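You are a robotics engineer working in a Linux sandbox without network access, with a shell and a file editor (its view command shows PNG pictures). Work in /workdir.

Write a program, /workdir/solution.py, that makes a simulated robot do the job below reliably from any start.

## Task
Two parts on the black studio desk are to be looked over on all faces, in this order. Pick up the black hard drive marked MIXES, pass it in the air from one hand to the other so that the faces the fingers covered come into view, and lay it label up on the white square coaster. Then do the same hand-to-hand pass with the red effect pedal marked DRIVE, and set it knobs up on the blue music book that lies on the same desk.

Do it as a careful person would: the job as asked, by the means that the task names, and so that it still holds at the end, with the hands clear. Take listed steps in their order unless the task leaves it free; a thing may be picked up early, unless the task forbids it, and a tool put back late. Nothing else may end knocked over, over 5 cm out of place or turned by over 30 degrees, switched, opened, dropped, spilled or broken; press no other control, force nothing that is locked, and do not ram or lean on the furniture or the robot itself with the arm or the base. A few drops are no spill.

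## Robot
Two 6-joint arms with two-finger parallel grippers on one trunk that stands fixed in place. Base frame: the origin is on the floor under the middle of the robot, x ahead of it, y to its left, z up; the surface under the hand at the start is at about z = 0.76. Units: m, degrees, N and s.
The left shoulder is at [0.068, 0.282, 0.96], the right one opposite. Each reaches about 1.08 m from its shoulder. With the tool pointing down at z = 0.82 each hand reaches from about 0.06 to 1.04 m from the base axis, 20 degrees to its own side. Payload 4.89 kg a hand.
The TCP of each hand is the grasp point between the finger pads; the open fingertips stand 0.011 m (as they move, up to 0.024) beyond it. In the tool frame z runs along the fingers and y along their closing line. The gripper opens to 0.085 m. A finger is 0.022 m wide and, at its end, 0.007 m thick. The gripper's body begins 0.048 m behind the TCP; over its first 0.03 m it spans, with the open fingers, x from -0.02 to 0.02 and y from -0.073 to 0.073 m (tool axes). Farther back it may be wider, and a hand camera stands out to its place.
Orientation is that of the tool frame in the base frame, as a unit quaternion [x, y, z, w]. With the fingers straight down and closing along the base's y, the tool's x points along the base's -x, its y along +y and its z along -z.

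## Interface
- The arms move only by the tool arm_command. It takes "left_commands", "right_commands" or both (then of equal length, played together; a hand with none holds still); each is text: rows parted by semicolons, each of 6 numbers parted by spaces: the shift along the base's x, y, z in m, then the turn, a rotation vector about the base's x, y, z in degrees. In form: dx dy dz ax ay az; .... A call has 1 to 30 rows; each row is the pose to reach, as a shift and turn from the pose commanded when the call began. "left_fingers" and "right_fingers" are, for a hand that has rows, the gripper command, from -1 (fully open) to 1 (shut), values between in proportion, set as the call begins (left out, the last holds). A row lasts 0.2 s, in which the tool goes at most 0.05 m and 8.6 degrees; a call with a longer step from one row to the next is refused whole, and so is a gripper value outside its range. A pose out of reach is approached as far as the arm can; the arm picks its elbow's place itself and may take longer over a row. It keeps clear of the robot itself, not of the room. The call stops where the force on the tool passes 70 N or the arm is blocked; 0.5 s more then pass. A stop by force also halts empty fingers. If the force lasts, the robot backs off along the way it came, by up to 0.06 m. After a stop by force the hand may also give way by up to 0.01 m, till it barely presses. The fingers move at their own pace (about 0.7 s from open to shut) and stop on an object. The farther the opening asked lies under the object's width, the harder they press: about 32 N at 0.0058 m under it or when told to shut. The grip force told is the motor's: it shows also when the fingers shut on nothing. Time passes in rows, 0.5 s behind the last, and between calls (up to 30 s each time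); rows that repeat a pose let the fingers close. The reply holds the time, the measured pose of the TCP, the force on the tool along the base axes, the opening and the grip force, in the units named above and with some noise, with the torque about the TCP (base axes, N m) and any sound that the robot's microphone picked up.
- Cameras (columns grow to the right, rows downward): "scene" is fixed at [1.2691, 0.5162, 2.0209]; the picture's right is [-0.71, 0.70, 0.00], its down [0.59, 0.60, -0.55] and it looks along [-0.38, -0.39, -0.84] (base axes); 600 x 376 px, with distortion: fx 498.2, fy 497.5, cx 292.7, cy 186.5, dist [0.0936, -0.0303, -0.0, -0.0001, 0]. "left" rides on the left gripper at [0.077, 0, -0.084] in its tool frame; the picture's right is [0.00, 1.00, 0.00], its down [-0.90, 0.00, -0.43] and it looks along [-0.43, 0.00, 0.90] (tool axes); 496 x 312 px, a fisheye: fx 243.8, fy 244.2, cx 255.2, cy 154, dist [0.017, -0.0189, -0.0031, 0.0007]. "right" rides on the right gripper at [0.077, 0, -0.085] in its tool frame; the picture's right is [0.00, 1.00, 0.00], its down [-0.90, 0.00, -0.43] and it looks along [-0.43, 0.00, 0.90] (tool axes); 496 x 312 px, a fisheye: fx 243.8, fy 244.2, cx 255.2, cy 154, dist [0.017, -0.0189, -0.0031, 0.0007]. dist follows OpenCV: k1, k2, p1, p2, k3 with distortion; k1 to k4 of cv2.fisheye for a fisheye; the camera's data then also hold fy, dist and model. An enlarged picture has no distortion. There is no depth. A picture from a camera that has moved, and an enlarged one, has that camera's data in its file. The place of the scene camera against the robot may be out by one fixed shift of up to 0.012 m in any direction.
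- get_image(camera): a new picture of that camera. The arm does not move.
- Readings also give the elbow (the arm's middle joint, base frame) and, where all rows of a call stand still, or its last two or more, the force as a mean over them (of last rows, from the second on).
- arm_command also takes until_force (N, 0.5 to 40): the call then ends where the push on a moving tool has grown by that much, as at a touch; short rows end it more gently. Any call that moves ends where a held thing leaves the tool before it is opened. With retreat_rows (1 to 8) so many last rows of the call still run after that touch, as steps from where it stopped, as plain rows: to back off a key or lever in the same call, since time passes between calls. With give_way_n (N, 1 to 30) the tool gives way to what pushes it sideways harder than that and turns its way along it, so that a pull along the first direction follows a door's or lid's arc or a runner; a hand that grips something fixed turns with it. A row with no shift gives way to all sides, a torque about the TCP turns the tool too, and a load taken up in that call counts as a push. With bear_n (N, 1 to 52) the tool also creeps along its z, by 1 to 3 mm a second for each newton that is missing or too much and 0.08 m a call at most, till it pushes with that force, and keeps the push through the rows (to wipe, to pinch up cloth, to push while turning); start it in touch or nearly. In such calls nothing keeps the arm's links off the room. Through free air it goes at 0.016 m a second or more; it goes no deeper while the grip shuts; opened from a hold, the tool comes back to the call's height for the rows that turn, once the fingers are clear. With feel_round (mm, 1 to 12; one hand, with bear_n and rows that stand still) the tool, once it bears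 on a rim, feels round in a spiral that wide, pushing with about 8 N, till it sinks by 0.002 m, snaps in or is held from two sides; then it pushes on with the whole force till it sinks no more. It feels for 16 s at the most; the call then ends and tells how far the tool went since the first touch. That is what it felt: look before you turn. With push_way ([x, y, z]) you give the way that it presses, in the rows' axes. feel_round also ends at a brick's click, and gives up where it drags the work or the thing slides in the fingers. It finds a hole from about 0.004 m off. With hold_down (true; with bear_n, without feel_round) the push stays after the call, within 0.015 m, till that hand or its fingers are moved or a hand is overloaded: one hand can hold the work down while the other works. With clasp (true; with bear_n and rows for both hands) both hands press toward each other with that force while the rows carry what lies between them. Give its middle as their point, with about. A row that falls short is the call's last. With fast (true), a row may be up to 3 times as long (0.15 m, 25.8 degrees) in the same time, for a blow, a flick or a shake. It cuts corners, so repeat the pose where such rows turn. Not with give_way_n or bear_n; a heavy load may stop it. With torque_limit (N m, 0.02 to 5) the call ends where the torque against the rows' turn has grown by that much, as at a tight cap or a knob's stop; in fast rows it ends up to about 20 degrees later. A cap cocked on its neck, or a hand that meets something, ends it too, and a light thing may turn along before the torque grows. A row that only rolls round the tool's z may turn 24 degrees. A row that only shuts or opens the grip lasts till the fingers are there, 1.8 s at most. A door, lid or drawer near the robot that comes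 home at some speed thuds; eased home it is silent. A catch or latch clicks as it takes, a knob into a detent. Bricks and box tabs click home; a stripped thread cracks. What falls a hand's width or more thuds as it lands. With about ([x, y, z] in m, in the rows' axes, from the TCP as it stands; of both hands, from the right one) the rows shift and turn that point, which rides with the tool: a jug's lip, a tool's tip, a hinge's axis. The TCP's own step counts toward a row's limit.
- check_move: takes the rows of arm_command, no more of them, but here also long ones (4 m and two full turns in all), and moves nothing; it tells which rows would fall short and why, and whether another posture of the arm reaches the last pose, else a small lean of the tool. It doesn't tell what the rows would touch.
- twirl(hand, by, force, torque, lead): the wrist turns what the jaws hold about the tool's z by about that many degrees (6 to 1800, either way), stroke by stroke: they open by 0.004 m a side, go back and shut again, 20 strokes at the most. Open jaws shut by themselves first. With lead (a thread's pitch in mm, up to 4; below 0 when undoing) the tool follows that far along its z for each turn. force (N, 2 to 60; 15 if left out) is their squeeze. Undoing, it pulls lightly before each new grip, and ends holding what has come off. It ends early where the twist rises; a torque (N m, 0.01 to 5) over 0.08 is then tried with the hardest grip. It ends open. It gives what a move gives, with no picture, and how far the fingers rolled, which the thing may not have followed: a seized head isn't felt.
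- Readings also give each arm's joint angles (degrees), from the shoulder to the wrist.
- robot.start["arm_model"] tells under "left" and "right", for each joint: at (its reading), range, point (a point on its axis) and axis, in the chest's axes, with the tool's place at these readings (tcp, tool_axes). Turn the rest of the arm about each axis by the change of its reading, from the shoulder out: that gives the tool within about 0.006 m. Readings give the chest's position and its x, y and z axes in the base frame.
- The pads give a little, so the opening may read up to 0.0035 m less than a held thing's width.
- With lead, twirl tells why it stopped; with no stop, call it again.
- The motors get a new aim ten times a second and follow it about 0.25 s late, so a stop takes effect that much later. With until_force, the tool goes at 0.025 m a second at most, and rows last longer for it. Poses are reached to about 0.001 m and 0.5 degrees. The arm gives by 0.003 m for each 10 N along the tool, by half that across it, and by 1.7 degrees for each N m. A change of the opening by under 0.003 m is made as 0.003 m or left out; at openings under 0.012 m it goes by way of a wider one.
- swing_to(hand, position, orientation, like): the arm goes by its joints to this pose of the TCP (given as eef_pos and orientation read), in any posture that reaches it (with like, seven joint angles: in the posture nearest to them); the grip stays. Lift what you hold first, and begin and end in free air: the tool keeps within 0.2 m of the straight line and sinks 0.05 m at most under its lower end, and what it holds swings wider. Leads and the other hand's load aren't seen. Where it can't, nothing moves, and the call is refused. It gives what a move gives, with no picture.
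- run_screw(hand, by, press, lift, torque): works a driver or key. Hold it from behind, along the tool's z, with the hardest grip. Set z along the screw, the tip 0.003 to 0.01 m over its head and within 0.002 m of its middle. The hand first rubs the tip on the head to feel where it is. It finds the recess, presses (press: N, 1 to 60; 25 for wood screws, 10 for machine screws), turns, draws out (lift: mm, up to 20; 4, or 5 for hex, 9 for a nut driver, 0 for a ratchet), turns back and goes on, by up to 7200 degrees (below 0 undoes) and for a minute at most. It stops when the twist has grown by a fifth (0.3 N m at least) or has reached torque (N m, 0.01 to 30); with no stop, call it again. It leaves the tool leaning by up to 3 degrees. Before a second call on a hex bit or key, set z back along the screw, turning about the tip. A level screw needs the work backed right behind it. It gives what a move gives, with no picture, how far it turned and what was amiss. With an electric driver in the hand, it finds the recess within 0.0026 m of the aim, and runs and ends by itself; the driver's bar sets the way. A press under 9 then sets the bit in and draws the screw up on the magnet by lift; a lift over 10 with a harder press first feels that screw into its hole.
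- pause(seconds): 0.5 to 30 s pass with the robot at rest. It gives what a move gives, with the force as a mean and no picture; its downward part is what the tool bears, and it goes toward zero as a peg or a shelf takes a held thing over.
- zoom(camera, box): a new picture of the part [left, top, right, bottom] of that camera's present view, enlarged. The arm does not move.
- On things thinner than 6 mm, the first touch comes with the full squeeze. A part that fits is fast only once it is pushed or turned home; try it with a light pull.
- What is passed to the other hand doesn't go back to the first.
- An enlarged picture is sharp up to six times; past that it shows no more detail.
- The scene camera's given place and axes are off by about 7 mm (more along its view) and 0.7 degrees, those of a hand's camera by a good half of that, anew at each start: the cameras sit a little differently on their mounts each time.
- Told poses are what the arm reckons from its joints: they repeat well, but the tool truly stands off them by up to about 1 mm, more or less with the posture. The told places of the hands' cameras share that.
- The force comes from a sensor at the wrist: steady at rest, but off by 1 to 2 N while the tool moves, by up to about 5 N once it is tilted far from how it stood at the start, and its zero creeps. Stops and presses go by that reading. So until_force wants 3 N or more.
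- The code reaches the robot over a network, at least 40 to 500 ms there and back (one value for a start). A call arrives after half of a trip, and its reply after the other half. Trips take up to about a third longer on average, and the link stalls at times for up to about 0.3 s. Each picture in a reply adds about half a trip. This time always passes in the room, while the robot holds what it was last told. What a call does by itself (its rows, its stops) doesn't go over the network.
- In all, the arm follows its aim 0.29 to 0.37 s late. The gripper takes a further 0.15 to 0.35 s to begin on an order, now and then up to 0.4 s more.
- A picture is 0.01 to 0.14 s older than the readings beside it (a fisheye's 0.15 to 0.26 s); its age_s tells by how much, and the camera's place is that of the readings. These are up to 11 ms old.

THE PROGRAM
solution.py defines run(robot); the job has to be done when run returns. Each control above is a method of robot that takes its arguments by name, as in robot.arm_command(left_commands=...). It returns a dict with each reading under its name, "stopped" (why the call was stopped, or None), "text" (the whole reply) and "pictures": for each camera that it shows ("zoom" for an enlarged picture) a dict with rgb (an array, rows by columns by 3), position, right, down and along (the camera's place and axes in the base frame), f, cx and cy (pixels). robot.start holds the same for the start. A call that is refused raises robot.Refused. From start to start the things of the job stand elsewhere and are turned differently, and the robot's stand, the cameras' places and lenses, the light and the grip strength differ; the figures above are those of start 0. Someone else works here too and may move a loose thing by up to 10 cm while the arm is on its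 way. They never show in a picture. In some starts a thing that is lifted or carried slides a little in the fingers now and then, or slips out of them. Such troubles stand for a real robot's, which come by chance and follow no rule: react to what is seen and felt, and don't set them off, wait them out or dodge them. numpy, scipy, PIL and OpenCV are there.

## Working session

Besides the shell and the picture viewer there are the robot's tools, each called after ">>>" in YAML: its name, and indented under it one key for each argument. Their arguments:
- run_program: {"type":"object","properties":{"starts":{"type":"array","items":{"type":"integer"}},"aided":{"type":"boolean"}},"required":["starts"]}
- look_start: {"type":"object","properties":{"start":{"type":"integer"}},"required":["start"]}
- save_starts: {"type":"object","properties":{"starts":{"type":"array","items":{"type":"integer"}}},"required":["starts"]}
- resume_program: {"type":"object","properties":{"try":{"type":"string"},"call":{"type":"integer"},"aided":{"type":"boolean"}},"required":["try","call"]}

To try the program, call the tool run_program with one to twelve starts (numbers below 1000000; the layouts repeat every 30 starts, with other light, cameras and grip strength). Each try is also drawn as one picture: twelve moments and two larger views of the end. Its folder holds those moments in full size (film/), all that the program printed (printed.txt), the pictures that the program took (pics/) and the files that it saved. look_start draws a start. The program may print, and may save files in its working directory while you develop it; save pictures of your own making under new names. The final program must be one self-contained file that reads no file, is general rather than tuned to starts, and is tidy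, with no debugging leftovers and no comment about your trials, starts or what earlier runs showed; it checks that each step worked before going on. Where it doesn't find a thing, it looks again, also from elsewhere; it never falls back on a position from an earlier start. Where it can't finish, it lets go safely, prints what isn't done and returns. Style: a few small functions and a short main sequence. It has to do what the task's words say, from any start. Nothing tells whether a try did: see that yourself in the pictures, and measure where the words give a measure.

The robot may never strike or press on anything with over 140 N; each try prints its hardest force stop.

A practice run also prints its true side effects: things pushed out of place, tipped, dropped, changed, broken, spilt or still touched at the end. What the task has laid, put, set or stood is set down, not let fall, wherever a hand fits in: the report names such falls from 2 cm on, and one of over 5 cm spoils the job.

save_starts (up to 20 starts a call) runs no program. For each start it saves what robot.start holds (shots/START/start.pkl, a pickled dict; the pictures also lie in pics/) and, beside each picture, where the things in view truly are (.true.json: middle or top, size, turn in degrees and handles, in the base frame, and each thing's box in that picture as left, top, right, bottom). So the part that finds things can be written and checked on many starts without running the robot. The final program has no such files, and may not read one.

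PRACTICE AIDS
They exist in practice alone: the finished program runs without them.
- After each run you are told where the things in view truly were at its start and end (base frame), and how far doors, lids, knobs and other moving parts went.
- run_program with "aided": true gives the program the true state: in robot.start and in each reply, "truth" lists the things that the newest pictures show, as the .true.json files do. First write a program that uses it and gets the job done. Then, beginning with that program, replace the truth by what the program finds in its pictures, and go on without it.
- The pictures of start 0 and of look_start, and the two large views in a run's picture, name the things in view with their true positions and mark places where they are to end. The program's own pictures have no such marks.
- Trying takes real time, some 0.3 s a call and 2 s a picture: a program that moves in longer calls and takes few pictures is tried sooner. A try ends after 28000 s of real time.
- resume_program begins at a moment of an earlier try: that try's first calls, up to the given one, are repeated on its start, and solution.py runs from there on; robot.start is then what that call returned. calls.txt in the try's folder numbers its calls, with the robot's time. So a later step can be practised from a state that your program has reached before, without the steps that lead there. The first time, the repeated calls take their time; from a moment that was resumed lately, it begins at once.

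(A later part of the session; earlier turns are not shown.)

>>> run_program:
  starts: [1202,1204,1208,1209,1211,1214,1215,1217,1200,1203,1212,1216]

```text
start 1202: the program ran to its end; ended at 163 s after 71 calls; force stops 0; side effects: none; picture: runs/015_start1202/film.png
truly, at the start (base frame, m): hard drive middle [0.611, -0.048, 0.767], turned 87.0 degrees; blank coaster middle [0.7, 0.211, 0.762], turned -45.0 degrees; effect pedal middle [0.633, -0.205, 0.785], turned -163.0 degrees; music book middle [0.674, -0.451, 0.764], turned -92.0 degrees; keyboard enter button middle [0.841, 0.092, 0.781], slid to -0.0 (shut 0.0, open 0.003); keyboard space button middle [0.866, 0.271, 0.781], slid to -0.0 (shut 0.0, open 0.003); desk microphone middle [0.69, -0.78, 0.927], turned -90.0 degrees; computer keyboard middle [0.905, 0.225, 0.772], turned -98.0 degrees
truly, at the end (base frame, m): hard drive middle [0.699, 0.209, 0.771], turned 62.0 degrees; blank coaster middle [0.7, 0.211, 0.762], turned -45.0 degrees; effect pedal middle [0.678, -0.452, 0.793], turned -160.0 degrees; music book middle [0.674, -0.451, 0.764], turned -92.0 degrees; mixer piano fader middle [0.661, 0.653, 0.808], slid to 0.0 (shut 0.0, open 0.05); mixer mic fader middle [0.64, 0.685, 0.808], slid to 0.0 (shut 0.0, open 0.05); mixer click button middle [0.717, 0.586, 0.802], slid to -0.0 (shut 0.0, open 0.003); mixer main fader middle [0.704, 0.637, 0.808], slid to 0.025 (shut 0.0, open 0.05); mixer export button middle [0.737, 0.557, 0.802], slid to -0.0 (shut 0.0, open 0.003); mixer delete button middle [0.757, 0.529, 0.802], slid to -0.0 (shut 0.0, open 0.003); mixer record button middle [0.752, 0.611, 0.802], slid to -0.0 (shut 0.0, open 0.003); desk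 microphone middle [0.69, -0.78, 0.927], turned -90.0 degrees; mixer stop button middle [0.772, 0.582, 0.802], slid to -0.0 (shut 0.0, open 0.003); mixer play button middle [0.792, 0.553, 0.802], slid to -0.0 (shut 0.0, open 0.003); desk mixer middle [0.75, 0.64, 0.781], turned -55.0 degrees; mixer phantom power switch middle [0.746, 0.686, 0.814], turned to -0.0 degrees (shut 0.0, open 36.0)
truly, parts that move: keyboard enter button slides from 0 (shut) to 3 (open) mm: -0 at the start, -0 to -0 on the way, -0 at the end; keyboard space button slides from 0 (shut) to 3 (open) mm: -0 at the start, -0 to -0 on the way, -0 at the end; mixer delete button slides from 0 (shut) to 3 (open) mm: -0 at the start, -0 to -0 on the way, -0 at the end; mixer play button slides from 0 (shut) to 3 (open) mm: -0 at the start, -0 to -0 on the way, -0 at the end; mixer export button slides from 0 (shut) to 3 (open) mm: -0 at the start, -0 to -0 on the way, -0 at the end; mixer stop button slides from 0 (shut) to 3 (open) mm: -0 at the start, -0 to -0 on the way, -0 at the end; mixer click button slides from 0 (shut) to 3 (open) mm: -0 at the start, -0 to -0 on the way, -0 at the end; power conditioner main switch turns from 0 (shut) to 36 (open) degrees: 36 at the start, 36 to 36 on the way, 36 at the end
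Done: passing the hard drive and setting it on the coaster.
Done: passing the effect pedal and setting it on the music book.

start 1204: the program ran to its end; ended at 161 s after 74 calls; force stops 0; side effects: none; picture: runs/015_start1204/film.png
truly, at the start (base frame, m): hard drive middle [0.691, 0.263, 0.767], turned 97.0 degrees; blank coaster middle [0.828, 0.082, 0.762], turned 65.0 degrees; effect pedal middle [0.693, 0.081, 0.785], turned 2.0 degrees; music book middle [0.785, -0.423, 0.764], turned 171.0 degrees; keyboard space button middle [0.966, 0.271, 0.781], slid to -0.0 (shut 0.0, open 0.003); mixer delete button middle [0.857, 0.529, 0.802], slid to -0.0 (shut 0.0, open 0.003); keyboard enter button middle [0.941, 0.092, 0.781], slid to -0.0 (shut 0.0, open 0.003); mixer export button middle [0.837, 0.557, 0.802], slid to -0.0 (shut 0.0, open 0.003); computer keyboard middle [1.005, 0.225, 0.772], turned -98.0 degrees; mixer click button middle [0.817, 0.586, 0.802], slid to -0.0 (shut 0.0, open 0.003); mixer play button middle [0.892, 0.553, 0.802], slid to -0.0 (shut 0.0, open 0.003); mixer stop button middle [0.872, 0.582, 0.802], slid to -0.0 (shut 0.0, open 0.003); mixer record button middle [0.852, 0.611, 0.802], slid to -0.0 (shut 0.0, open 0.003)
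truly, at the end (base frame, m): hard drive middle [0.833, 0.079, 0.771], turned 54.0 degrees; blank coaster middle [0.828, 0.082, 0.762], turned 65.0 degrees; effect pedal middle [0.789, -0.423, 0.793], turned 20.0 degrees; music book middle [0.785, -0.423, 0.764], turned 171.0 degrees; mixer mic fader middle [0.74, 0.684, 0.808], slid to 0.0 (shut 0.0, open 0.05); mixer piano fader middle [0.761, 0.653, 0.808], slid to 0.0 (shut 0.0, open 0.05)
truly, parts that move: keyboard space button slides from 0 (shut) to 3 (open) mm: -0 at the start, -0 to -0 on the way, -0 at the end; mixer delete button slides from 0 (shut) to 3 (open) mm: -0 at the start, -0 to -0 on the way, -0 at the end; keyboard enter button slides from 0 (shut) to 3 (open) mm: -0 at the start, -0 to -0 on the way, -0 at the end; mixer export button slides from 0 (shut) to 3 (open) mm: -0 at the start, -0 to -0 on the way, -0 at the end; mixer click button slides from 0 (shut) to 3 (open) mm: -0 at the start, -0 to -0 on the way, -0 at the end; mixer play button slides from 0 (shut) to 3 (open) mm: -0 at the start, -0 to -0 on the way, -0 at the end; mixer stop button slides from 0 (shut) to 3 (open) mm: -0 at the start, -0 to -0 on the way, -0 at the end; mixer record button slides from 0 (shut) to 3 (open) mm: -0 at the start, -0 to -0 on the way, -0 at the end
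Done: passing the hard drive and setting it on the coaster.
Done: passing the effect pedal and setting it on the music book.

start 1208: the program ran to its end; ended at 184 s after 71 calls; force stops 0; side effects: none; picture: runs/015_start1208/film.png
truly, at the start (base frame, m): hard drive middle [0.677, -0.081, 0.767], turned -132.0 degrees; blank coaster middle [0.631, 0.207, 0.762], turned 21.0 degrees; effect pedal middle [0.659, -0.285, 0.785], turned -93.0 degrees; music book middle [0.681, -0.466, 0.764], turned -80.0 degrees; keyboard enter button middle [0.841, 0.093, 0.781], slid to -0.0 (shut 0.0, open 0.003)
truly, at the end (base frame, m): hard drive middle [0.633, 0.204, 0.771], turned -131.0 degrees; blank coaster middle [0.631, 0.207, 0.762], turned 21.0 degrees; effect pedal middle [0.685, -0.461, 0.793], turned -160.0 degrees; music book middle [0.681, -0.466, 0.764], turned -80.0 degrees; mixer piano fader middle [0.661, 0.654, 0.808], slid to 0.0 (shut 0.0, open 0.05); mixer mic fader middle [0.639, 0.685, 0.808], slid to 0.0 (shut 0.0, open 0.05); mixer click button middle [0.717, 0.586, 0.802], slid to -0.0 (shut 0.0, open 0.003); mixer main fader middle [0.703, 0.637, 0.808], slid to 0.025 (shut 0.0, open 0.05); mixer export button middle [0.737, 0.558, 0.802], slid to -0.0 (shut 0.0, open 0.003); mixer delete button middle [0.757, 0.529, 0.802], slid to -0.0 (shut 0.0, open 0.003); mixer record button middle [0.752, 0.611, 0.802], slid to -0.0 (shut 0.0, open 0.003); desk microphone middle [0.69, -0.78, 0.927], turned -90.0 degrees; mixer stop button middle [0.772, 0.582, 0.802], slid to -0.0 (shut 0.0, open 0.003); mixer play button middle [0.792, 0.554, 0.802], slid to -0.0 (shut 0.0, open 0.003); desk mixer middle [0.75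, 0.64, 0.781], turned -55.0 degrees; mixer phantom power switch middle [0.746, 0.686, 0.814], turned to -0.0 degrees (shut 0.0, open 36.0)
truly, parts that move: keyboard enter button slides from 0 (shut) to 3 (open) mm: -0 at the start, -0 to -0 on the way, -0 at the end; keyboard space button slides from 0 (shut) to 3 (open) mm: -0 at the start, -0 to -0 on the way, -0 at the end; power conditioner main switch turns from 0 (shut) to 36 (open) degrees: 36 at the start, 36 to 36 on the way, 36 at the end; mixer delete button slides from 0 (shut) to 3 (open) mm: -0 at the start, -0 to -0 on the way, -0 at the end; mixer play button slides from 0 (shut) to 3 (open) mm: -0 at the start, -0 to -0 on the way, -0 at the end; mixer export button slides from 0 (shut) to 3 (open) mm: -0 at the start, -0 to -0 on the way, -0 at the end; mixer click button slides from 0 (shut) to 3 (open) mm: -0 at the start, -0 to -0 on the way, -0 at the end; mixer stop button slides from 0 (shut) to 3 (open) mm: -0 at the start, -0 to -0 on the way, -0 at the end
Done: passing the hard drive and setting it on the coaster.
Done: passing the effect pedal and setting it on the music book.

start 1209: the program ran to its end; ended at 161 s after 71 calls; force stops 0; side effects: none; picture: runs/015_start1209/film.png
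truly, at the start (base frame, m): hard drive middle [0.734, 0.015, 0.767], turned 131.0 degrees; blank coaster middle [0.667, 0.365, 0.762], turned -108.0 degrees; effect pedal middle [0.669, -0.14, 0.785], turned 109.0 degrees; music book middle [0.693, -0.358, 0.764], turned 75.0 degrees; keyboard enter button middle [0.841, 0.093, 0.781], slid to -0.0 (shut 0.0, open 0.003); keyboard space button middle [0.866, 0.271, 0.781], slid to -0.0 (shut 0.0, open 0.003); computer keyboard middle [0.905, 0.225, 0.772], turned -98.0 degrees; power conditioner main switch middle [1.016, 0.015, 0.911], turned to 36.0 degrees (shut 0.0, open 36.0); computer mouse middle [0.89, -0.291, 0.779], turned -70.0 degrees
truly, at the end (base frame, m): hard drive middle [0.669, 0.363, 0.771], turned 70.0 degrees; blank coaster middle [0.667, 0.365, 0.762], turned -108.0 degrees; effect pedal middle [0.695, -0.357, 0.793], turned 30.0 degrees; music book middle [0.693, -0.358, 0.764], turned 75.0 degrees; mixer piano fader middle [0.661, 0.654, 0.808], slid to 0.0 (shut 0.0, open 0.05); mixer mic fader middle [0.639, 0.685, 0.808], slid to 0.0 (shut 0.0, open 0.05); mixer click button middle [0.717, 0.586, 0.802], slid to -0.0 (shut 0.0, open 0.003); mixer main fader middle [0.703, 0.637, 0.808], slid to 0.025 (shut 0.0, open 0.05); mixer export button middle [0.737, 0.558, 0.802], slid to -0.0 (shut 0.0, open 0.003); mixer delete button middle [0.757, 0.529, 0.802], slid to -0.0 (shut 0.0, open 0.003); mixer record button middle [0.752, 0.611, 0.802], slid to -0.0 (shut 0.0, open 0.003); desk microphone middle [0.69, -0.78, 0.927], turned -90.0 degrees; mixer stop button middle [0.772, 0.582, 0.802], slid to -0.0 (shut 0.0, open 0.003); mixer play button middle [0.792, 0.554, 0.802],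 slid to -0.0 (shut 0.0, open 0.003); desk mixer middle [0.75, 0.64, 0.781], turned -55.0 degrees; mixer phantom power switch middle [0.746, 0.686, 0.814], turned to -0.0 degrees (shut 0.0, open 36.0)
truly, parts that move: keyboard enter button slides from 0 (shut) to 3 (open) mm: -0 at the start, -0 to -0 on the way, -0 at the end; keyboard space button slides from 0 (shut) to 3 (open) mm: -0 at the start, -0 to -0 on the way, -0 at the end; power conditioner main switch turns from 0 (shut) to 36 (open) degrees: 36 at the start, 36 to 36 on the way, 36 at the end; mixer delete button slides from 0 (shut) to 3 (open) mm: -0 at the start, -0 to -0 on the way, -0 at the end; mixer play button slides from 0 (shut) to 3 (open) mm: -0 at the start, -0 to -0 on the way, -0 at the end; mixer export button slides from 0 (shut) to 3 (open) mm: -0 at the start, -0 to -0 on the way, -0 at the end; mixer click button slides from 0 (shut) to 3 (open) mm: -0 at the start, -0 to -0 on the way, -0 at the end; mixer piano fader slides from 0 (shut) to 50 (open) mm: 0 at the start, 0 to 0 on the way, 0 at the end
Done: passing the hard drive and setting it on the coaster.
Done: passing the effect pedal and setting it on the music book.

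start 1211: the program ran to its end; ended at 182 s after 84 calls; force stops 0; side effects: none; picture: runs/015_start1211/film.png
truly, at the start (base frame, m): hard drive middle [0.727, 0.203, 0.767], turned -54.0 degrees; blank coaster middle [0.646, 0.37, 0.762], turned -148.0 degrees; effect pedal middle [0.723, 0.011, 0.785], turned 52.0 degrees; music book middle [0.716, -0.4, 0.764], turned -116.0 degrees; mixer delete button middle [0.757, 0.529, 0.802], slid to -0.0 (shut 0.0, open 0.003); mixer export button middle [0.737, 0.558, 0.802], slid to -0.0 (shut 0.0, open 0.003); mixer click button middle [0.717, 0.586, 0.802], slid to -0.0 (shut 0.0, open 0.003); keyboard space button middle [0.866, 0.271, 0.781], slid to -0.0 (shut 0.0, open 0.003); mixer play button middle [0.792, 0.554, 0.802], slid to -0.0 (shut 0.0, open 0.003); mixer stop button middle [0.772, 0.582, 0.802], slid to -0.0 (shut 0.0, open 0.003); mixer main fader middle [0.703, 0.637, 0.808], slid to 0.025 (shut 0.0, open 0.05); mixer piano fader middle [0.661, 0.654, 0.808], slid to 0.0 (shut 0.0, open 0.05); mixer record button middle [0.752, 0.611, 0.802], slid to -0.0 (shut 0.0, open 0.003); keyboard enter button middle [0.841, 0.093, 0.781], slid to -0.0 (shut 0.0, open 0.003); mixer mic fader middle [0.639, 0.685, 0.808], slid to 0.0 (shut 0.0, open 0.05); computer keyboard middle [0.905, 0.225, 0.772], turned -98.0 degrees
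truly, at the end (base frame, m): hard drive middle [0.645, 0.368, 0.771], turned -109.0 degrees; blank coaster middle [0.646, 0.37, 0.762], turned -148.0 degrees; effect pedal middle [0.721, -0.391, 0.793], turned 19.0 degrees; music book middle [0.716, -0.4, 0.764], turned -115.0 degrees; mixer piano fader middle [0.661, 0.654, 0.808], slid to 0.0 (shut 0.0, open 0.05); mixer mic fader middle [0.639, 0.685, 0.808], slid to 0.0 (shut 0.0, open 0.05); mixer click button middle [0.717, 0.586, 0.802], slid to -0.0 (shut 0.0, open 0.003); mixer main fader middle [0.703, 0.637, 0.808], slid to 0.025 (shut 0.0, open 0.05); mixer export button middle [0.737, 0.558, 0.802], slid to -0.0 (shut 0.0, open 0.003); mixer record button middle [0.752, 0.611, 0.802], slid to -0.0 (shut 0.0, open 0.003); desk microphone middle [0.69, -0.78, 0.927], turned -90.0 degrees; mixer stop button middle [0.772, 0.582, 0.802], slid to -0.0 (shut 0.0, open 0.003); desk mixer middle [0.75, 0.64, 0.781], turned -55.0 degrees; mixer phantom power switch middle [0.746, 0.686, 0.814], turned to -0.0 degrees (shut 0.0, open 36.0)
truly, parts that move: mixer delete button slides from 0 (shut) to 3 (open) mm: -0 at the start, -0 to -0 on the way, -0 at the end; mixer export button slides from 0 (shut) to 3 (open) mm: -0 at the start, -0 to -0 on the way, -0 at the end; mixer click button slides from 0 (shut) to 3 (open) mm: -0 at the start, -0 to -0 on the way, -0 at the end; keyboard space button slides from 0 (shut) to 3 (open) mm: -0 at the start, -0 to -0 on the way, -0 at the end; mixer play button slides from 0 (shut) to 3 (open) mm: -0 at the start, -0 to -0 on the way, -0 at the end; mixer stop button slides from 0 (shut) to 3 (open) mm: -0 at the start, -0 to -0 on the way, -0 at the end; mixer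 main fader slides from 0 (shut) to 50 (open) mm: 25 at the start, 25 to 25 on the way, 25 at the end; mixer piano fader slides from 0 (shut) to 50 (open) mm: 0 at the start, 0 to 0 on the way, 0 at the end
Done: passing the hard drive and setting it on the coaster.
Done: passing the effect pedal and setting it on the music book.

start 1214: the program ran to its end; ended at 261 s after 103 calls; force stops 0; side effects: none; picture: runs/015_start1214/film.png
truly, at the start (base frame, m): hard drive middle [0.624, 0.002, 0.767], turned 86.0 degrees; blank coaster middle [0.626, 0.23, 0.762], turned -13.0 degrees; effect pedal middle [0.731, -0.172, 0.785], turned 1.0 degrees; music book middle [0.754, -0.474, 0.764], turned -12.0 degrees; keyboard enter button middle [0.841, 0.043, 0.781], slid to -0.0 (shut 0.0, open 0.003); keyboard space button middle [0.866, 0.221, 0.781], slid to -0.0 (shut 0.0, open 0.003); computer mouse middle [0.89, -0.296, 0.779], turned -70.0 degrees
truly, at the end (base frame, m): hard drive middle [0.628, 0.227, 0.771], turned 61.0 degrees; blank coaster middle [0.626, 0.23, 0.762], turned -13.0 degrees; effect pedal middle [0.761, -0.473, 0.793], turned 19.0 degrees; music book middle [0.754, -0.474, 0.764], turned -12.0 degrees; mixer piano fader middle [0.661, 0.604, 0.808], slid to 0.0 (shut 0.0, open 0.05); mixer mic fader middle [0.639, 0.635, 0.808], slid to 0.0 (shut 0.0, open 0.05); mixer click button middle [0.717, 0.536, 0.802], slid to -0.0 (shut 0.0, open 0.003); mixer main fader middle [0.703, 0.587, 0.808], slid to 0.025 (shut 0.0, open 0.05); mixer export button middle [0.737, 0.508, 0.802], slid to -0.0 (shut 0.0, open 0.003); mixer delete button middle [0.757, 0.479, 0.802], slid to -0.0 (shut 0.0, open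 0.003); mixer record button middle [0.752, 0.561, 0.802], slid to -0.0 (shut 0.0, open 0.003); mixer stop button middle [0.772, 0.532, 0.802], slid to -0.0 (shut 0.0, open 0.003); mixer phantom power switch middle [0.746, 0.636, 0.814], turned to -0.0 degrees (shut 0.0, open 36.0); desk mixer middle [0.75, 0.59, 0.781], turned -55.0 degrees; mixer play button middle [0.792, 0.504, 0.802], slid to -0.0 (shut 0.0, open 0.003); mixer mic gain knob middle [0.741, 0.699, 0.813], turned to 0.0 degrees (shut 0.0, open 270.0)
truly, parts that move: keyboard enter button slides from 0 (shut) to 3 (open) mm: -0 at the start, -0 to -0 on the way, -0 at the end; keyboard space button slides from 0 (shut) to 3 (open) mm: -0 at the start, -0 to -0 on the way, -0 at the end; mixer delete button slides from 0 (shut) to 3 (open) mm: -0 at the start, -0 to -0 on the way, -0 at the end; power conditioner main switch turns from 0 (shut) to 36 (open) degrees: 36 at the start, 36 to 36 on the way, 36 at the end; mixer play button slides from 0 (shut) to 3 (open) mm: -0 at the start, -0 to -0 on the way, -0 at the end; mixer export button slides from 0 (shut) to 3 (open) mm: -0 at the start, -0 to -0 on the way, -0 at the end; mixer click button slides from 0 (shut) to 3 (open) mm: -0 at the start, -0 to -0 on the way, -0 at the end; mixer stop button slides from 0 (shut) to 3 (open) mm: -0 at the start, -0 to -0 on the way, -0 at the end
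Setback: the hard drive is not in the right hand.
Setback: the hard drive is not in the right hand.
Done: passing the hard drive and setting it on the coaster.
Done: passing the effect pedal and setting it on the music book.

start 1215: the program ran to its end; ended at 191 s after 87 calls; force stops 0; side effects: none; picture: runs/015_start1215/film.png
truly, at the start (base frame, m): hard drive middle [0.742, 0.142, 0.767], turned -27.0 degrees; blank coaster middle [0.697, 0.314, 0.762], turned -77.0 degrees; effect pedal middle [0.773, -0.19, 0.785], turned 29.0 degrees; music book middle [0.711, -0.417, 0.764], turned -101.0 degrees; computer mouse middle [0.94, -0.123, 0.779], turned -70.0 degrees; keyboard space button middle [0.916, 0.271, 0.781], slid to -0.0 (shut 0.0, open 0.003); keyboard enter button middle [0.891, 0.092, 0.781], slid to -0.0 (shut 0.0, open 0.003); mixer delete button middle [0.807, 0.529, 0.802], slid to -0.0 (shut 0.0, open 0.003); mixer export button middle [0.787, 0.557, 0.802], slid to -0.0 (shut 0.0, open 0.003); mixer click button middle [0.767, 0.586, 0.802], slid to -0.0 (shut 0.0, open 0.003); computer keyboard middle [0.955, 0.225, 0.772], turned -98.0 degrees
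truly, at the end (base frame, m): hard drive middle [0.7, 0.311, 0.771], turned 60.0 degrees; blank coaster middle [0.697, 0.314, 0.762], turned -77.0 degrees; effect pedal middle [0.715, -0.416, 0.793], turned 19.0 degrees; music book middle [0.711, -0.417, 0.764], turned -101.0 degrees; mixer piano fader middle [0.711, 0.653, 0.808], slid to 0.0 (shut 0.0, open 0.05); mixer mic fader middle [0.69, 0.684, 0.808], slid to 0.0 (shut 0.0, open 0.05); mixer click button middle [0.767, 0.586, 0.802], slid to -0.0 (shut 0.0, open 0.003); mixer main fader middle [0.754, 0.637, 0.808], slid to 0.025 (shut 0.0, open 0.05); mixer export button middle [0.787, 0.557, 0.802], slid to -0.0 (shut 0.0, open 0.003); mixer delete button middle [0.807, 0.529, 0.802], slid to -0.0 (shut 0.0, open 0.003)
truly, parts that move: keyboard space button slides from 0 (shut) to 3 (open) mm: -0 at the start, -0 to -0 on the way, -0 at the end; keyboard enter button slides from 0 (shut) to 3 (open) mm: -0 at the start, -0 to -0 on the way, -0 at the end; mixer delete button slides from 0 (shut) to 3 (open) mm: -0 at the start, -0 to -0 on the way, -0 at the end; mixer export button slides from 0 (shut) to 3 (open) mm: -0 at the start, -0 to -0 on the way, -0 at the end; mixer click button slides from 0 (shut) to 3 (open) mm: -0 at the start, -0 to -0 on the way, -0 at the end; power conditioner main switch turns from 0 (shut) to 36 (open) degrees: 36 at the start, 36 to 36 on the way, 36 at the end; mixer play button slides from 0 (shut) to 3 (open) mm: -0 at the start, -0 to -0 on the way, -0 at the end; mixer piano fader slides from 0 (shut) to 50 (open) mm: 0 at the start, 0 to 0 on the way, 0 at the end
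Setback: the hard drive is not in the right hand.
Done: passing the hard drive and setting it on the coaster.
Done: passing the effect pedal and setting it on the music book.

start 1217: the program ran to its end; ended at 187 s after 84 calls; force stops 0; side effects: none; picture: runs/015_start1217/film.png
truly, at the start (base frame, m): hard drive middle [0.614, 0.094, 0.767], turned 103.0 degrees; blank coaster middle [0.623, 0.27, 0.762], turned 97.0 degrees; effect pedal middle [0.667, -0.17, 0.785], turned 18.0 degrees; music book middle [0.733, -0.397, 0.764], turned 136.0 degrees; computer mouse middle [0.846, -0.19, 0.779], turned -70.0 degrees; keyboard enter button middle [0.841, 0.093, 0.781], slid to -0.0 (shut 0.0, open 0.003)
truly, at the end (base frame, m): hard drive middle [0.624, 0.272, 0.771], turned 61.0 degrees; blank coaster middle [0.623, 0.27, 0.762], turned 97.0 degrees; effect pedal middle [0.737, -0.391, 0.793], turned 21.0 degrees; music book middle [0.733, -0.397, 0.764], turned 136.0 degrees; mixer piano fader middle [0.661, 0.654, 0.808], slid to 0.0 (shut 0.0, open 0.05); mixer mic fader middle [0.639, 0.685, 0.808], slid to 0.0 (shut 0.0, open 0.05); mixer click button middle [0.717, 0.586, 0.802], slid to -0.0 (shut 0.0, open 0.003); mixer main fader middle [0.703, 0.637, 0.808], slid to 0.025 (shut 0.0, open 0.05); mixer export button middle [0.737, 0.558, 0.802], slid to -0.0 (shut 0.0, open 0.003); mixer delete button middle [0.757, 0.529, 0.802], slid to -0.0 (shut 0.0, open 0.003); mixer record button middle [0.752, 0.611, 0.802], slid to -0.0 (shut 0.0, open 0.003); desk microphone middle [0.69, -0.78, 0.927], turned -90.0 degrees; mixer stop button middle [0.772, 0.582, 0.802], slid to -0.0 (shut 0.0, open 0.003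); mixer play button middle [0.792, 0.554, 0.802], slid to -0.0 (shut 0.0, open 0.003); desk mixer middle [0.75, 0.64, 0.781], turned -55.0 degrees; mixer phantom power switch middle [0.746, 0.686, 0.814], turned to -0.0 degrees (shut 0.0, open 36.0)
truly, parts that move: keyboard enter button slides from 0 (shut) to 3 (open) mm: -0 at the start, -0 to -0 on the way, -0 at the end; keyboard space button slides from 0 (shut) to 3 (open) mm: -0 at the start, -0 to -0 on the way, -0 at the end; power conditioner main switch turns from 0 (shut) to 36 (open) degrees: 36 at the start, 36 to 36 on the way, 36 at the end; mixer delete button slides from 0 (shut) to 3 (open) mm: -0 at the start, -0 to -0 on the way, -0 at the end; mixer export button slides from 0 (shut) to 3 (open) mm: -0 at the start, -0 to -0 on the way, -0 at the end; mixer play button slides from 0 (shut) to 3 (open) mm: -0 at the start, -0 to -0 on the way, -0 at the end; mixer click button slides from 0 (shut) to 3 (open) mm: -0 at the start, -0 to -0 on the way, -0 at the end; mixer piano fader slides from 0 (shut) to 50 (open) mm: 0 at the start, 0 to 0 on the way, 0 at the end
Setback: the hard drive has moved.
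Done: passing the hard drive and setting it on the coaster.
Done: passing the effect pedal and setting it on the music book.

start 1200: the program ran to its end; ended at 219 s after 87 calls; force stops 0; side effects: none; picture: runs/015_start1200/film.png
truly, at the start (base frame, m): hard drive middle [0.749, 0.174, 0.767], turned -47.0 degrees; blank coaster middle [0.744, 0.379, 0.762], turned 127.0 degrees; effect pedal middle [0.73, -0.034, 0.785], turned 150.0 degrees; music book middle [0.782, -0.408, 0.764], turned 134.0 degrees
truly, at the end (base frame, m): hard drive middle [0.742, 0.373, 0.771], turned 60.0 degrees; blank coaster middle [0.744, 0.379, 0.762], turned 127.0 degrees; effect pedal middle [0.785, -0.403, 0.793], turned -151.0 degrees; music book middle [0.782, -0.408, 0.764], turned 134.0 degrees; mixer mic fader middle [0.74, 0.684, 0.808], slid to 0.0 (shut 0.0, open 0.05); mixer piano fader middle [0.761, 0.653, 0.808], slid to 0.0 (shut 0.0, open 0.05)
truly, parts that move: keyboard enter button slides from 0 (shut) to 3 (open) mm: -0 at the start, -0 to -0 on the way, -0 at the end; keyboard space button slides from 0 (shut) to 3 (open) mm: -0 at the start, -0 to -0 on the way, -0 at the end; mixer delete button slides from 0 (shut) to 3 (open) mm: -0 at the start, -0 to -0 on the way, -0 at the end; power conditioner main switch turns from 0 (shut) to 36 (open) degrees: 36 at the start, 36 to 36 on the way, 36 at the end; mixer export button slides from 0 (shut) to 3 (open) mm: -0 at the start, -0 to -0 on the way, -0 at the end; mixer play button slides from 0 (shut) to 3 (open) mm: -0 at the start, -0 to -0 on the way, -0 at the end; mixer click button slides from 0 (shut) to 3 (open) mm: -0 at the start, -0 to -0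 on the way, -0 at the end; mixer stop button slides from 0 (shut) to 3 (open) mm: -0 at the start, -0 to -0 on the way, -0 at the end
Setback: the hard drive has moved.
Done: passing the hard drive and setting it on the coaster.
Done: passing the effect pedal and setting it on the music book.

start 1203: the program ran to its end; ended at 165 s after 71 calls; force stops 0; side effects: none; picture: runs/015_start1203/film.png
truly, at the start (base frame, m): hard drive middle [0.604, 0.151, 0.767], turned -69.0 degrees; blank coaster middle [0.732, 0.305, 0.762], turned 57.0 degrees; effect pedal middle [0.776, -0.061, 0.785], turned 2.0 degrees; music book middle [0.727, -0.374, 0.764], turned -60.0 degrees; computer mouse middle [0.89, -0.133, 0.779], turned -70.0 degrees; keyboard enter button middle [0.841, 0.092, 0.781], slid to -0.0 (shut 0.0, open 0.003); keyboard space button middle [0.866, 0.271, 0.781], slid to -0.0 (shut 0.0, open 0.003); mixer delete button middle [0.757, 0.529, 0.802], slid to -0.0 (shut 0.0, open 0.003); mixer export button middle [0.737, 0.557, 0.802], slid to -0.0 (shut 0.0, open 0.003)
truly, at the end (base frame, m): hard drive middle [0.737, 0.304, 0.771], turned -119.0 degrees; blank coaster middle [0.732, 0.305, 0.762], turned 57.0 degrees; effect pedal middle [0.729, -0.369, 0.793], turned 29.0 degrees; music book middle [0.727, -0.374, 0.764], turned -60.0 degrees; mixer piano fader middle [0.661, 0.653, 0.808], slid to 0.0 (shut 0.0, open 0.05); mixer mic fader middle [0.64, 0.685, 0.808], slid to 0.0 (shut 0.0, open 0.05); mixer click button middle [0.717, 0.586, 0.802], slid to -0.0 (shut 0.0, open 0.003); mixer main fader middle [0.704, 0.637, 0.808], slid to 0.025 (shut 0.0, open 0.05); mixer export button middle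 [0.737, 0.557, 0.802], slid to -0.0 (shut 0.0, open 0.003); mixer delete button middle [0.757, 0.529, 0.802], slid to -0.0 (shut 0.0, open 0.003); mixer record button middle [0.752, 0.611, 0.802], slid to -0.0 (shut 0.0, open 0.003); desk microphone middle [0.69, -0.78, 0.927], turned -90.0 degrees; mixer stop button middle [0.772, 0.582, 0.802], slid to -0.0 (shut 0.0, open 0.003); mixer play button middle [0.792, 0.553, 0.802], slid to -0.0 (shut 0.0, open 0.003); desk mixer middle [0.75, 0.64, 0.781], turned -55.0 degrees; mixer phantom power switch middle [0.746, 0.686, 0.814], turned to -0.0 degrees (shut 0.0, open 36.0)
truly, parts that move: keyboard enter button slides from 0 (shut) to 3 (open) mm: -0 at the start, -0 to -0 on the way, -0 at the end; keyboard space button slides from 0 (shut) to 3 (open) mm: -0 at the start, -0 to -0 on the way, -0 at the end; mixer delete button slides from 0 (shut) to 3 (open) mm: -0 at the start, -0 to -0 on the way, -0 at the end; mixer export button slides from 0 (shut) to 3 (open) mm: -0 at the start, -0 to -0 on the way, -0 at the end; power conditioner main switch turns from 0 (shut) to 36 (open) degrees: 36 at the start, 36 to 36 on the way, 36 at the end; mixer play button slides from 0 (shut) to 3 (open) mm: -0 at the start, -0 to -0 on the way, -0 at the end; mixer click button slides from 0 (shut) to 3 (open) mm: -0 at the start, -0 to -0 on the way, -0 at the end; mixer piano fader slides from 0 (shut) to 50 (open) mm: 0 at the start, 0 to 0 on the way, 0 at the end
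Done: passing the hard drive and setting it on the coaster.
Done: passing the effect pedal and setting it on the music book.

start 1212: the program ran to its end; ended at 197 s after 84 calls; force stops 0; side effects: none; picture: runs/015_start1212/film.png
truly, at the start (base frame, m): hard drive middle [0.742, -0.069, 0.767], turned -73.0 degrees; blank coaster middle [0.791, 0.117, 0.762], turned -26.0 degrees; effect pedal middle [0.857, -0.239, 0.785], turned 138.0 degrees; music book middle [0.793, -0.467, 0.764], turned 82.0 degrees
truly, at the end (base frame, m): hard drive middle [0.789, 0.117, 0.771], turned -117.0 degrees; blank coaster middle [0.791, 0.117, 0.762], turned -26.0 degrees; effect pedal middle [0.799, -0.467, 0.793], turned 19.0 degrees; music book middle [0.793, -0.467, 0.764], turned 82.0 degrees; mixer mic fader middle [0.739, 0.685, 0.808], slid to 0.0 (shut 0.0, open 0.05); mixer piano fader middle [0.761, 0.654, 0.808], slid to 0.0 (shut 0.0, open 0.05)
truly, parts that move: keyboard enter button slides from 0 (shut) to 3 (open) mm: -0 at the start, -0 to -0 on the way, -0 at the end; keyboard space button slides from 0 (shut) to 3 (open) mm: -0 at the start, -0 to -0 on the way, -0 at the end; mixer delete button slides from 0 (shut) to 3 (open) mm: -0 at the start, -0 to -0 on the way, -0 at the end; power conditioner main switch turns from 0 (shut) to 36 (open) degrees: 36 at the start, 36 to 36 on the way, 36 at the end; mixer export button slides from 0 (shut) to 3 (open) mm: -0 at the start, -0 to -0 on the way, -0 at the end; mixer play button slides from 0 (shut) to 3 (open) mm: -0 at the start, -0 to -0 on the way, -0 at the end; mixer piano fader slides from 0 (shut) to 50 (open) mm: 0 at the start, 0 to 0 on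 the way, 0 at the end; mixer click button slides from 0 (shut) to 3 (open) mm: -0 at the start, -0 to -0 on the way, -0 at the end
Done: passing the hard drive and setting it on the coaster.
Done: passing the effect pedal and setting it on the music book.

start 1216: the program ran to its end; ended at 226 s after 87 calls; force stops 0; side effects: none; picture: runs/015_start1216/film.png
truly, at the start (base frame, m): hard drive middle [0.797, -0.104, 0.767], turned 116.0 degrees; blank coaster middle [0.659, -0.098, 0.762], turned 91.0 degrees; effect pedal middle [0.718, -0.376, 0.785], turned -105.0 degrees; music book middle [0.78, -0.563, 0.764], turned -90.0 degrees; keyboard enter button middle [0.891, 0.042, 0.781], slid to -0.0 (shut 0.0, open 0.003); desk microphone middle [0.74, -0.83, 0.927], turned -90.0 degrees
truly, at the end (base frame, m): hard drive middle [0.657, -0.089, 0.771], turned 121.0 degrees; blank coaster middle [0.659, -0.098, 0.762], turned 91.0 degrees; effect pedal middle [0.786, -0.557, 0.793], turned -179.0 degrees; music book middle [0.78, -0.563, 0.764], turned -90.0 degrees; mixer export button middle [0.787, 0.507, 0.802], slid to -0.0 (shut 0.0, open 0.003); mixer delete button middle [0.807, 0.479, 0.802], slid to -0.0 (shut 0.0, open 0.003)
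truly, parts that move: keyboard enter button slides from 0 (shut) to 3 (open) mm: -0 at the start, -0 to -0 on the way, -0 at the end; keyboard space button slides from 0 (shut) to 3 (open) mm: -0 at the start, -0 to -0 on the way, -0 at the end; mixer delete button slides from 0 (shut) to 3 (open) mm: -0 at the start, -0 to -0 on the way, -0 at the end; mixer export button slides from 0 (shut) to 3 (open) mm: -0 at the start, -0 to -0 on the way, -0 at the end; mixer play button slides from 0 (shut) to 3 (open) mm: -0 at the start, -0 to -0 on the way, -0 at the end; mixer click button slides from 0 (shut) to 3 (open) mm: -0 at the start, -0 to -0 on the way, -0 at the end; mixer stop button slides from 0 (shut) to 3 (open) mm: -0 at the start, -0 to -0 on the way, -0 at the end; mixer record button slides from 0 (shut) to 3 (open) mm: -0 at the start, -0 to -0 on the way, -0 at the end
Done: passing the hard drive and setting it on the coaster.
Done: passing the effect pedal and setting it on the music book.
```

```bash
cd /workdir && cmp solution.py dev/old/final_v1.py && echo same && ls runs/015_start1214 runs/015_start1214/film && python3 - <<'EOF'
import glob,cv2,numpy as np
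tiles=[]
for d in sorted(glob.glob('runs/015_start*')):
    f=sorted(glob.glob(d+'/film/*.png'))[-1]
    im=cv2.imread(f); im=cv2.resize(im,(480,300),interpolation=cv2.INTER_AREA)
    cv2.putText(im,d.split('start')[1],(4,18),0,0.6,(0,255,255),2); tiles.append(im)
cv2.imwrite('my/end015.png',np.vstack([np.hstack(tiles[i:i+3]) for i in range(0,12,3)]))
EOF
head -c 900 runs/015_start1214/calls.txt
```

```text
same
runs/015_start1214:
calls.txt
film
film.png
pics
printed.txt
solution.py

runs/015_start1214/film:
00_0s.png
01_31s.png
02_44s.png
03_63s.png
04_82s.png
05_100s.png
06_114s.png
07_145s.png
08_174s.png
09_211s.png
10_235s.png
11_261s.png
1 2.6 s arm_command
2 3.9 s pause
3 4.2 s get_image
4 4.7 s get_image
5 7.8 s arm_command
6 9.1 s pause
7 9.4 s get_image
8 9.8 s get_image
9 14.7 s arm_command
10 16.0 s pause
11 16.3 s get_image
12 16.8 s get_image
13 30.6 s arm_command
14 31.9 s pause
15 32.2 s get_image
16 38.4 s arm_command
17 42.5 s arm_command
18 43.8 s pause
19 44.1 s get_image
20 50.3 s arm_command
21 51.6 s pause
22 51.9 s get_image
23 55.9 s arm_command
24 57.4 s arm_command
25 59.6 s arm_command
26 63.3 s arm_command
27 64.9 s arm_command
28 70.1 s arm_command
29 74.3 s arm_command
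30 75.6 s pause
31 75.8 s get_image
32 82.0 s arm_command
33 86.2 s arm_command
34 87.5 s pause
35 87.8 s get_image
36 94.0 s arm_command
37 95.3 s pause
38 95.6 s get_image
39 99.8 s arm_command
40 101.3 s arm_command
41 103.3 s arm_command
42 107.1 s arm_command
43 108.7 s arm_command
44 113.7 s arm_command
45 117.8 s arm_command
```

View /workdir/my/end015.png

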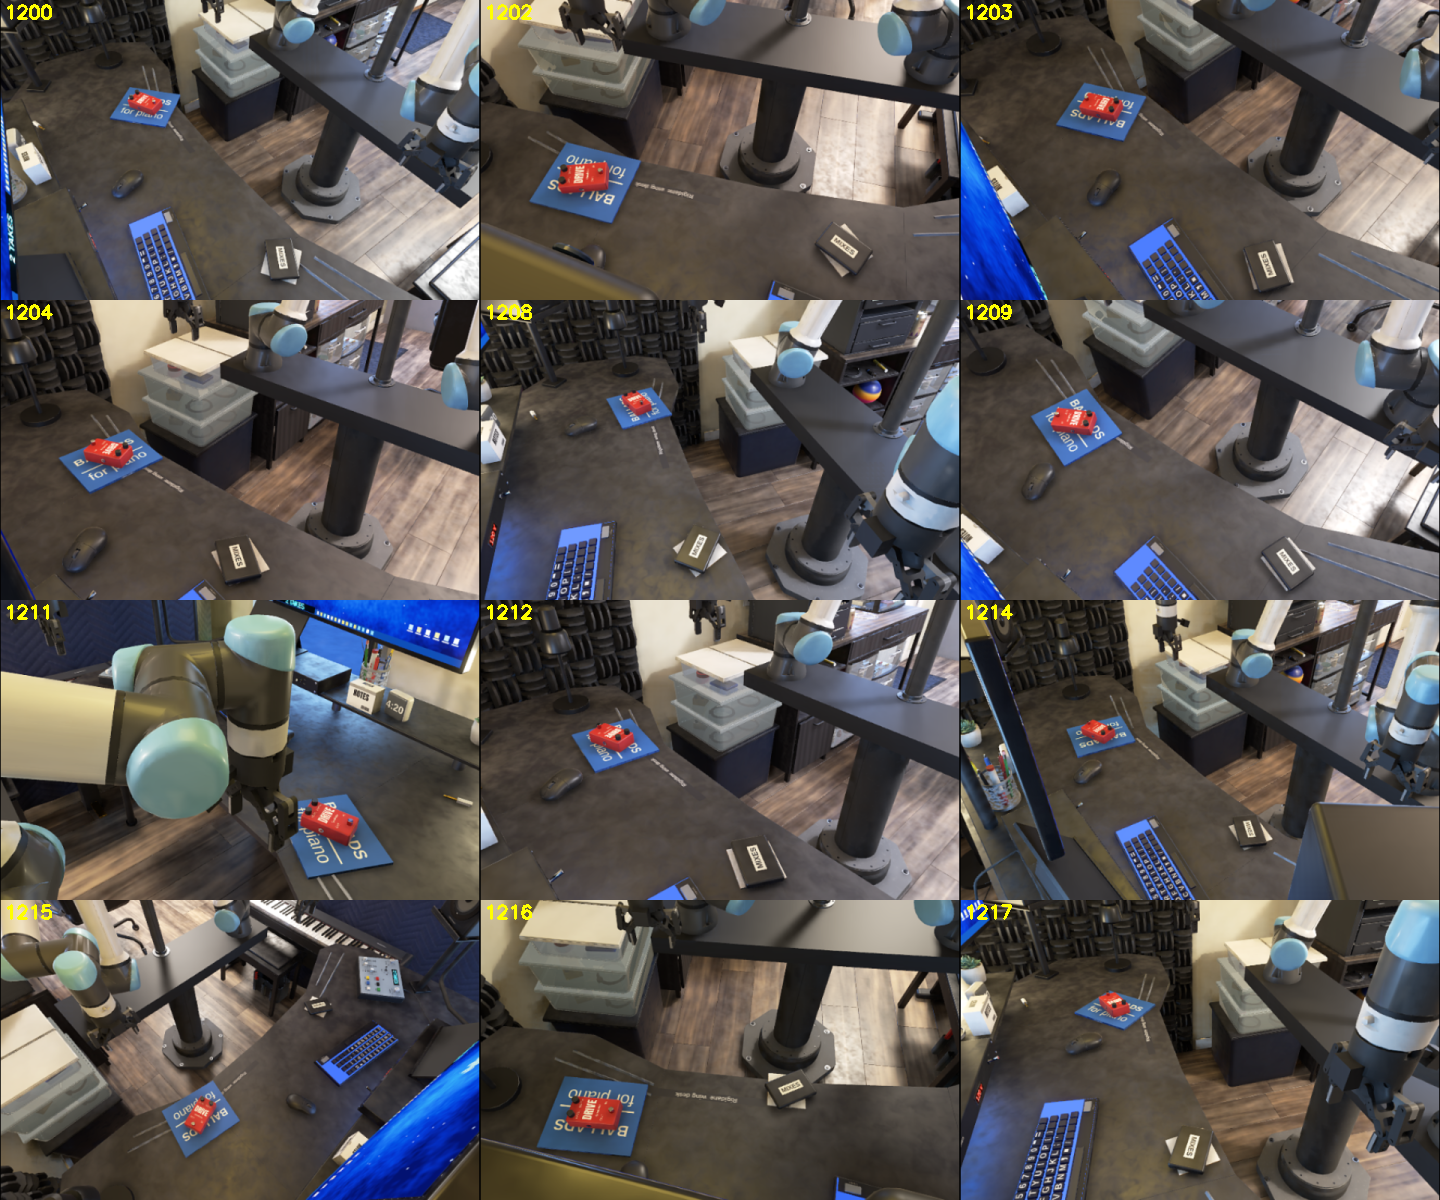

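```bash
cd /workdir && ls runs/015_start1211/pics | grep png | tail -3; python3 - <<'EOF'
import glob,cv2,numpy as np
def lab(f,t):
    im=cv2.resize(cv2.imread(f),(480,300),interpolation=cv2.INTER_AREA); cv2.putText(im,t,(4,18),0,0.55,(0,255,255),2); return im
tiles=[lab(sorted(glob.glob('runs/015_start1211/pics/*.png'))[-1],'1211 last hand picture')]
for s in (1202,1204,1209,1203):
    fs=sorted(glob.glob(f'runs/015_start{s}/film/*.png'))
    for i in (4,8): tiles.append(lab(fs[i],f'{s} '+fs[i].split('/')[-1][3:-4]))
cv2.imwrite('my/pass015.png',np.vstack([np.hstack(tiles[i:i+3]) for i in range(0,9,3)]))
EOF
```

```text
091_right.png
101_right.png
104_left.png
```

View /workdir/my/pass015.png

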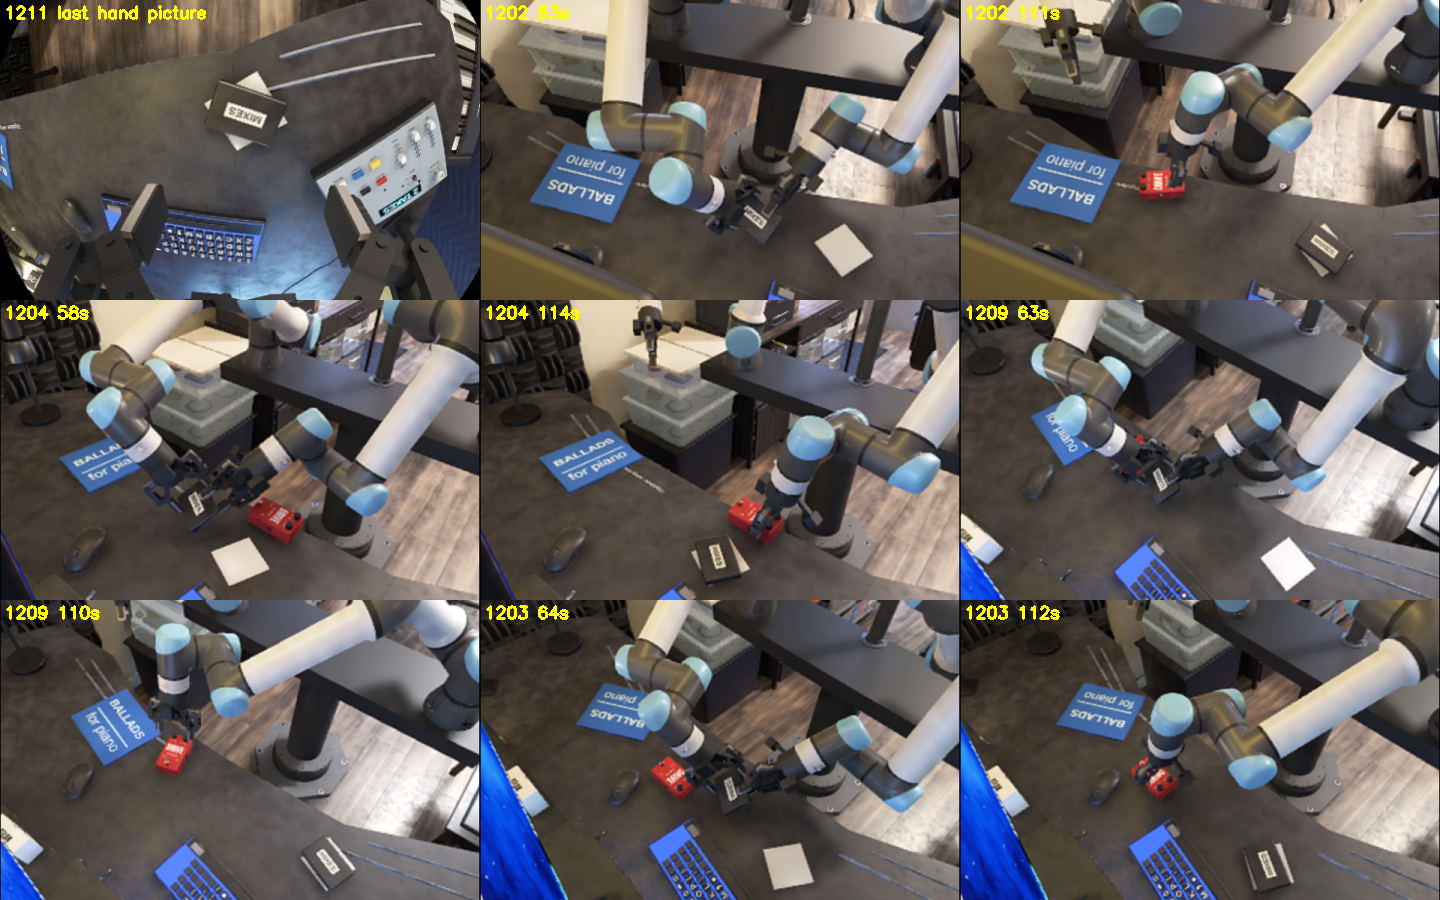

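```bash
cd /workdir && for s in 1214 1215; do echo == $s; sed -n '23,27p' runs/015_start$s/calls.txt | tr '\n' ';'; echo; done; sed -n '39,43p' runs/015_start1214/calls.txt | tr '\n' ';'; echo; echo "== traced slip for comparison"; grep -E '^(24|25) ' runs/014_start87/trace.txt | cut -c1-330; cmp solution.py runs/015_start1214/solution.py && echo "tested file is the final file"
```

```text
== 1214
23 55.9 s arm_command;24 57.4 s arm_command;25 59.6 s arm_command;26 63.3 s arm_command;27 64.9 s arm_command;
== 1215
23 48.2 s arm_command;24 49.5 s arm_command;25 51.7 s arm_command;26 54.8 s arm_command;27 56.0 s arm_command;
39 99.8 s arm_command;40 101.3 s arm_command;41 103.3 s arm_command;42 107.1 s arm_command;43 108.7 s arm_command;
== traced slip for comparison
24 hand_over>pick_and_pass>grip t=56.2 | r n=1 [0.7032, -0.0385, 0.7792] w=0.0781 g=35 F=[0, 0, 0] 
25 hand_over>pick_and_pass t=58.2 | l n=16 [0.5338, 0.3198, 0.9456] w=0.0552 g=0 F=[0, 1, 1] | r n=16 [0.7008, -0.0342, 0.821] w=0.0632 g=0 F=[1, 0, 0] STOP stopped in row 5 (right hand): the held thing left the tool; the commanded pose is now the
tested file is the final file
```

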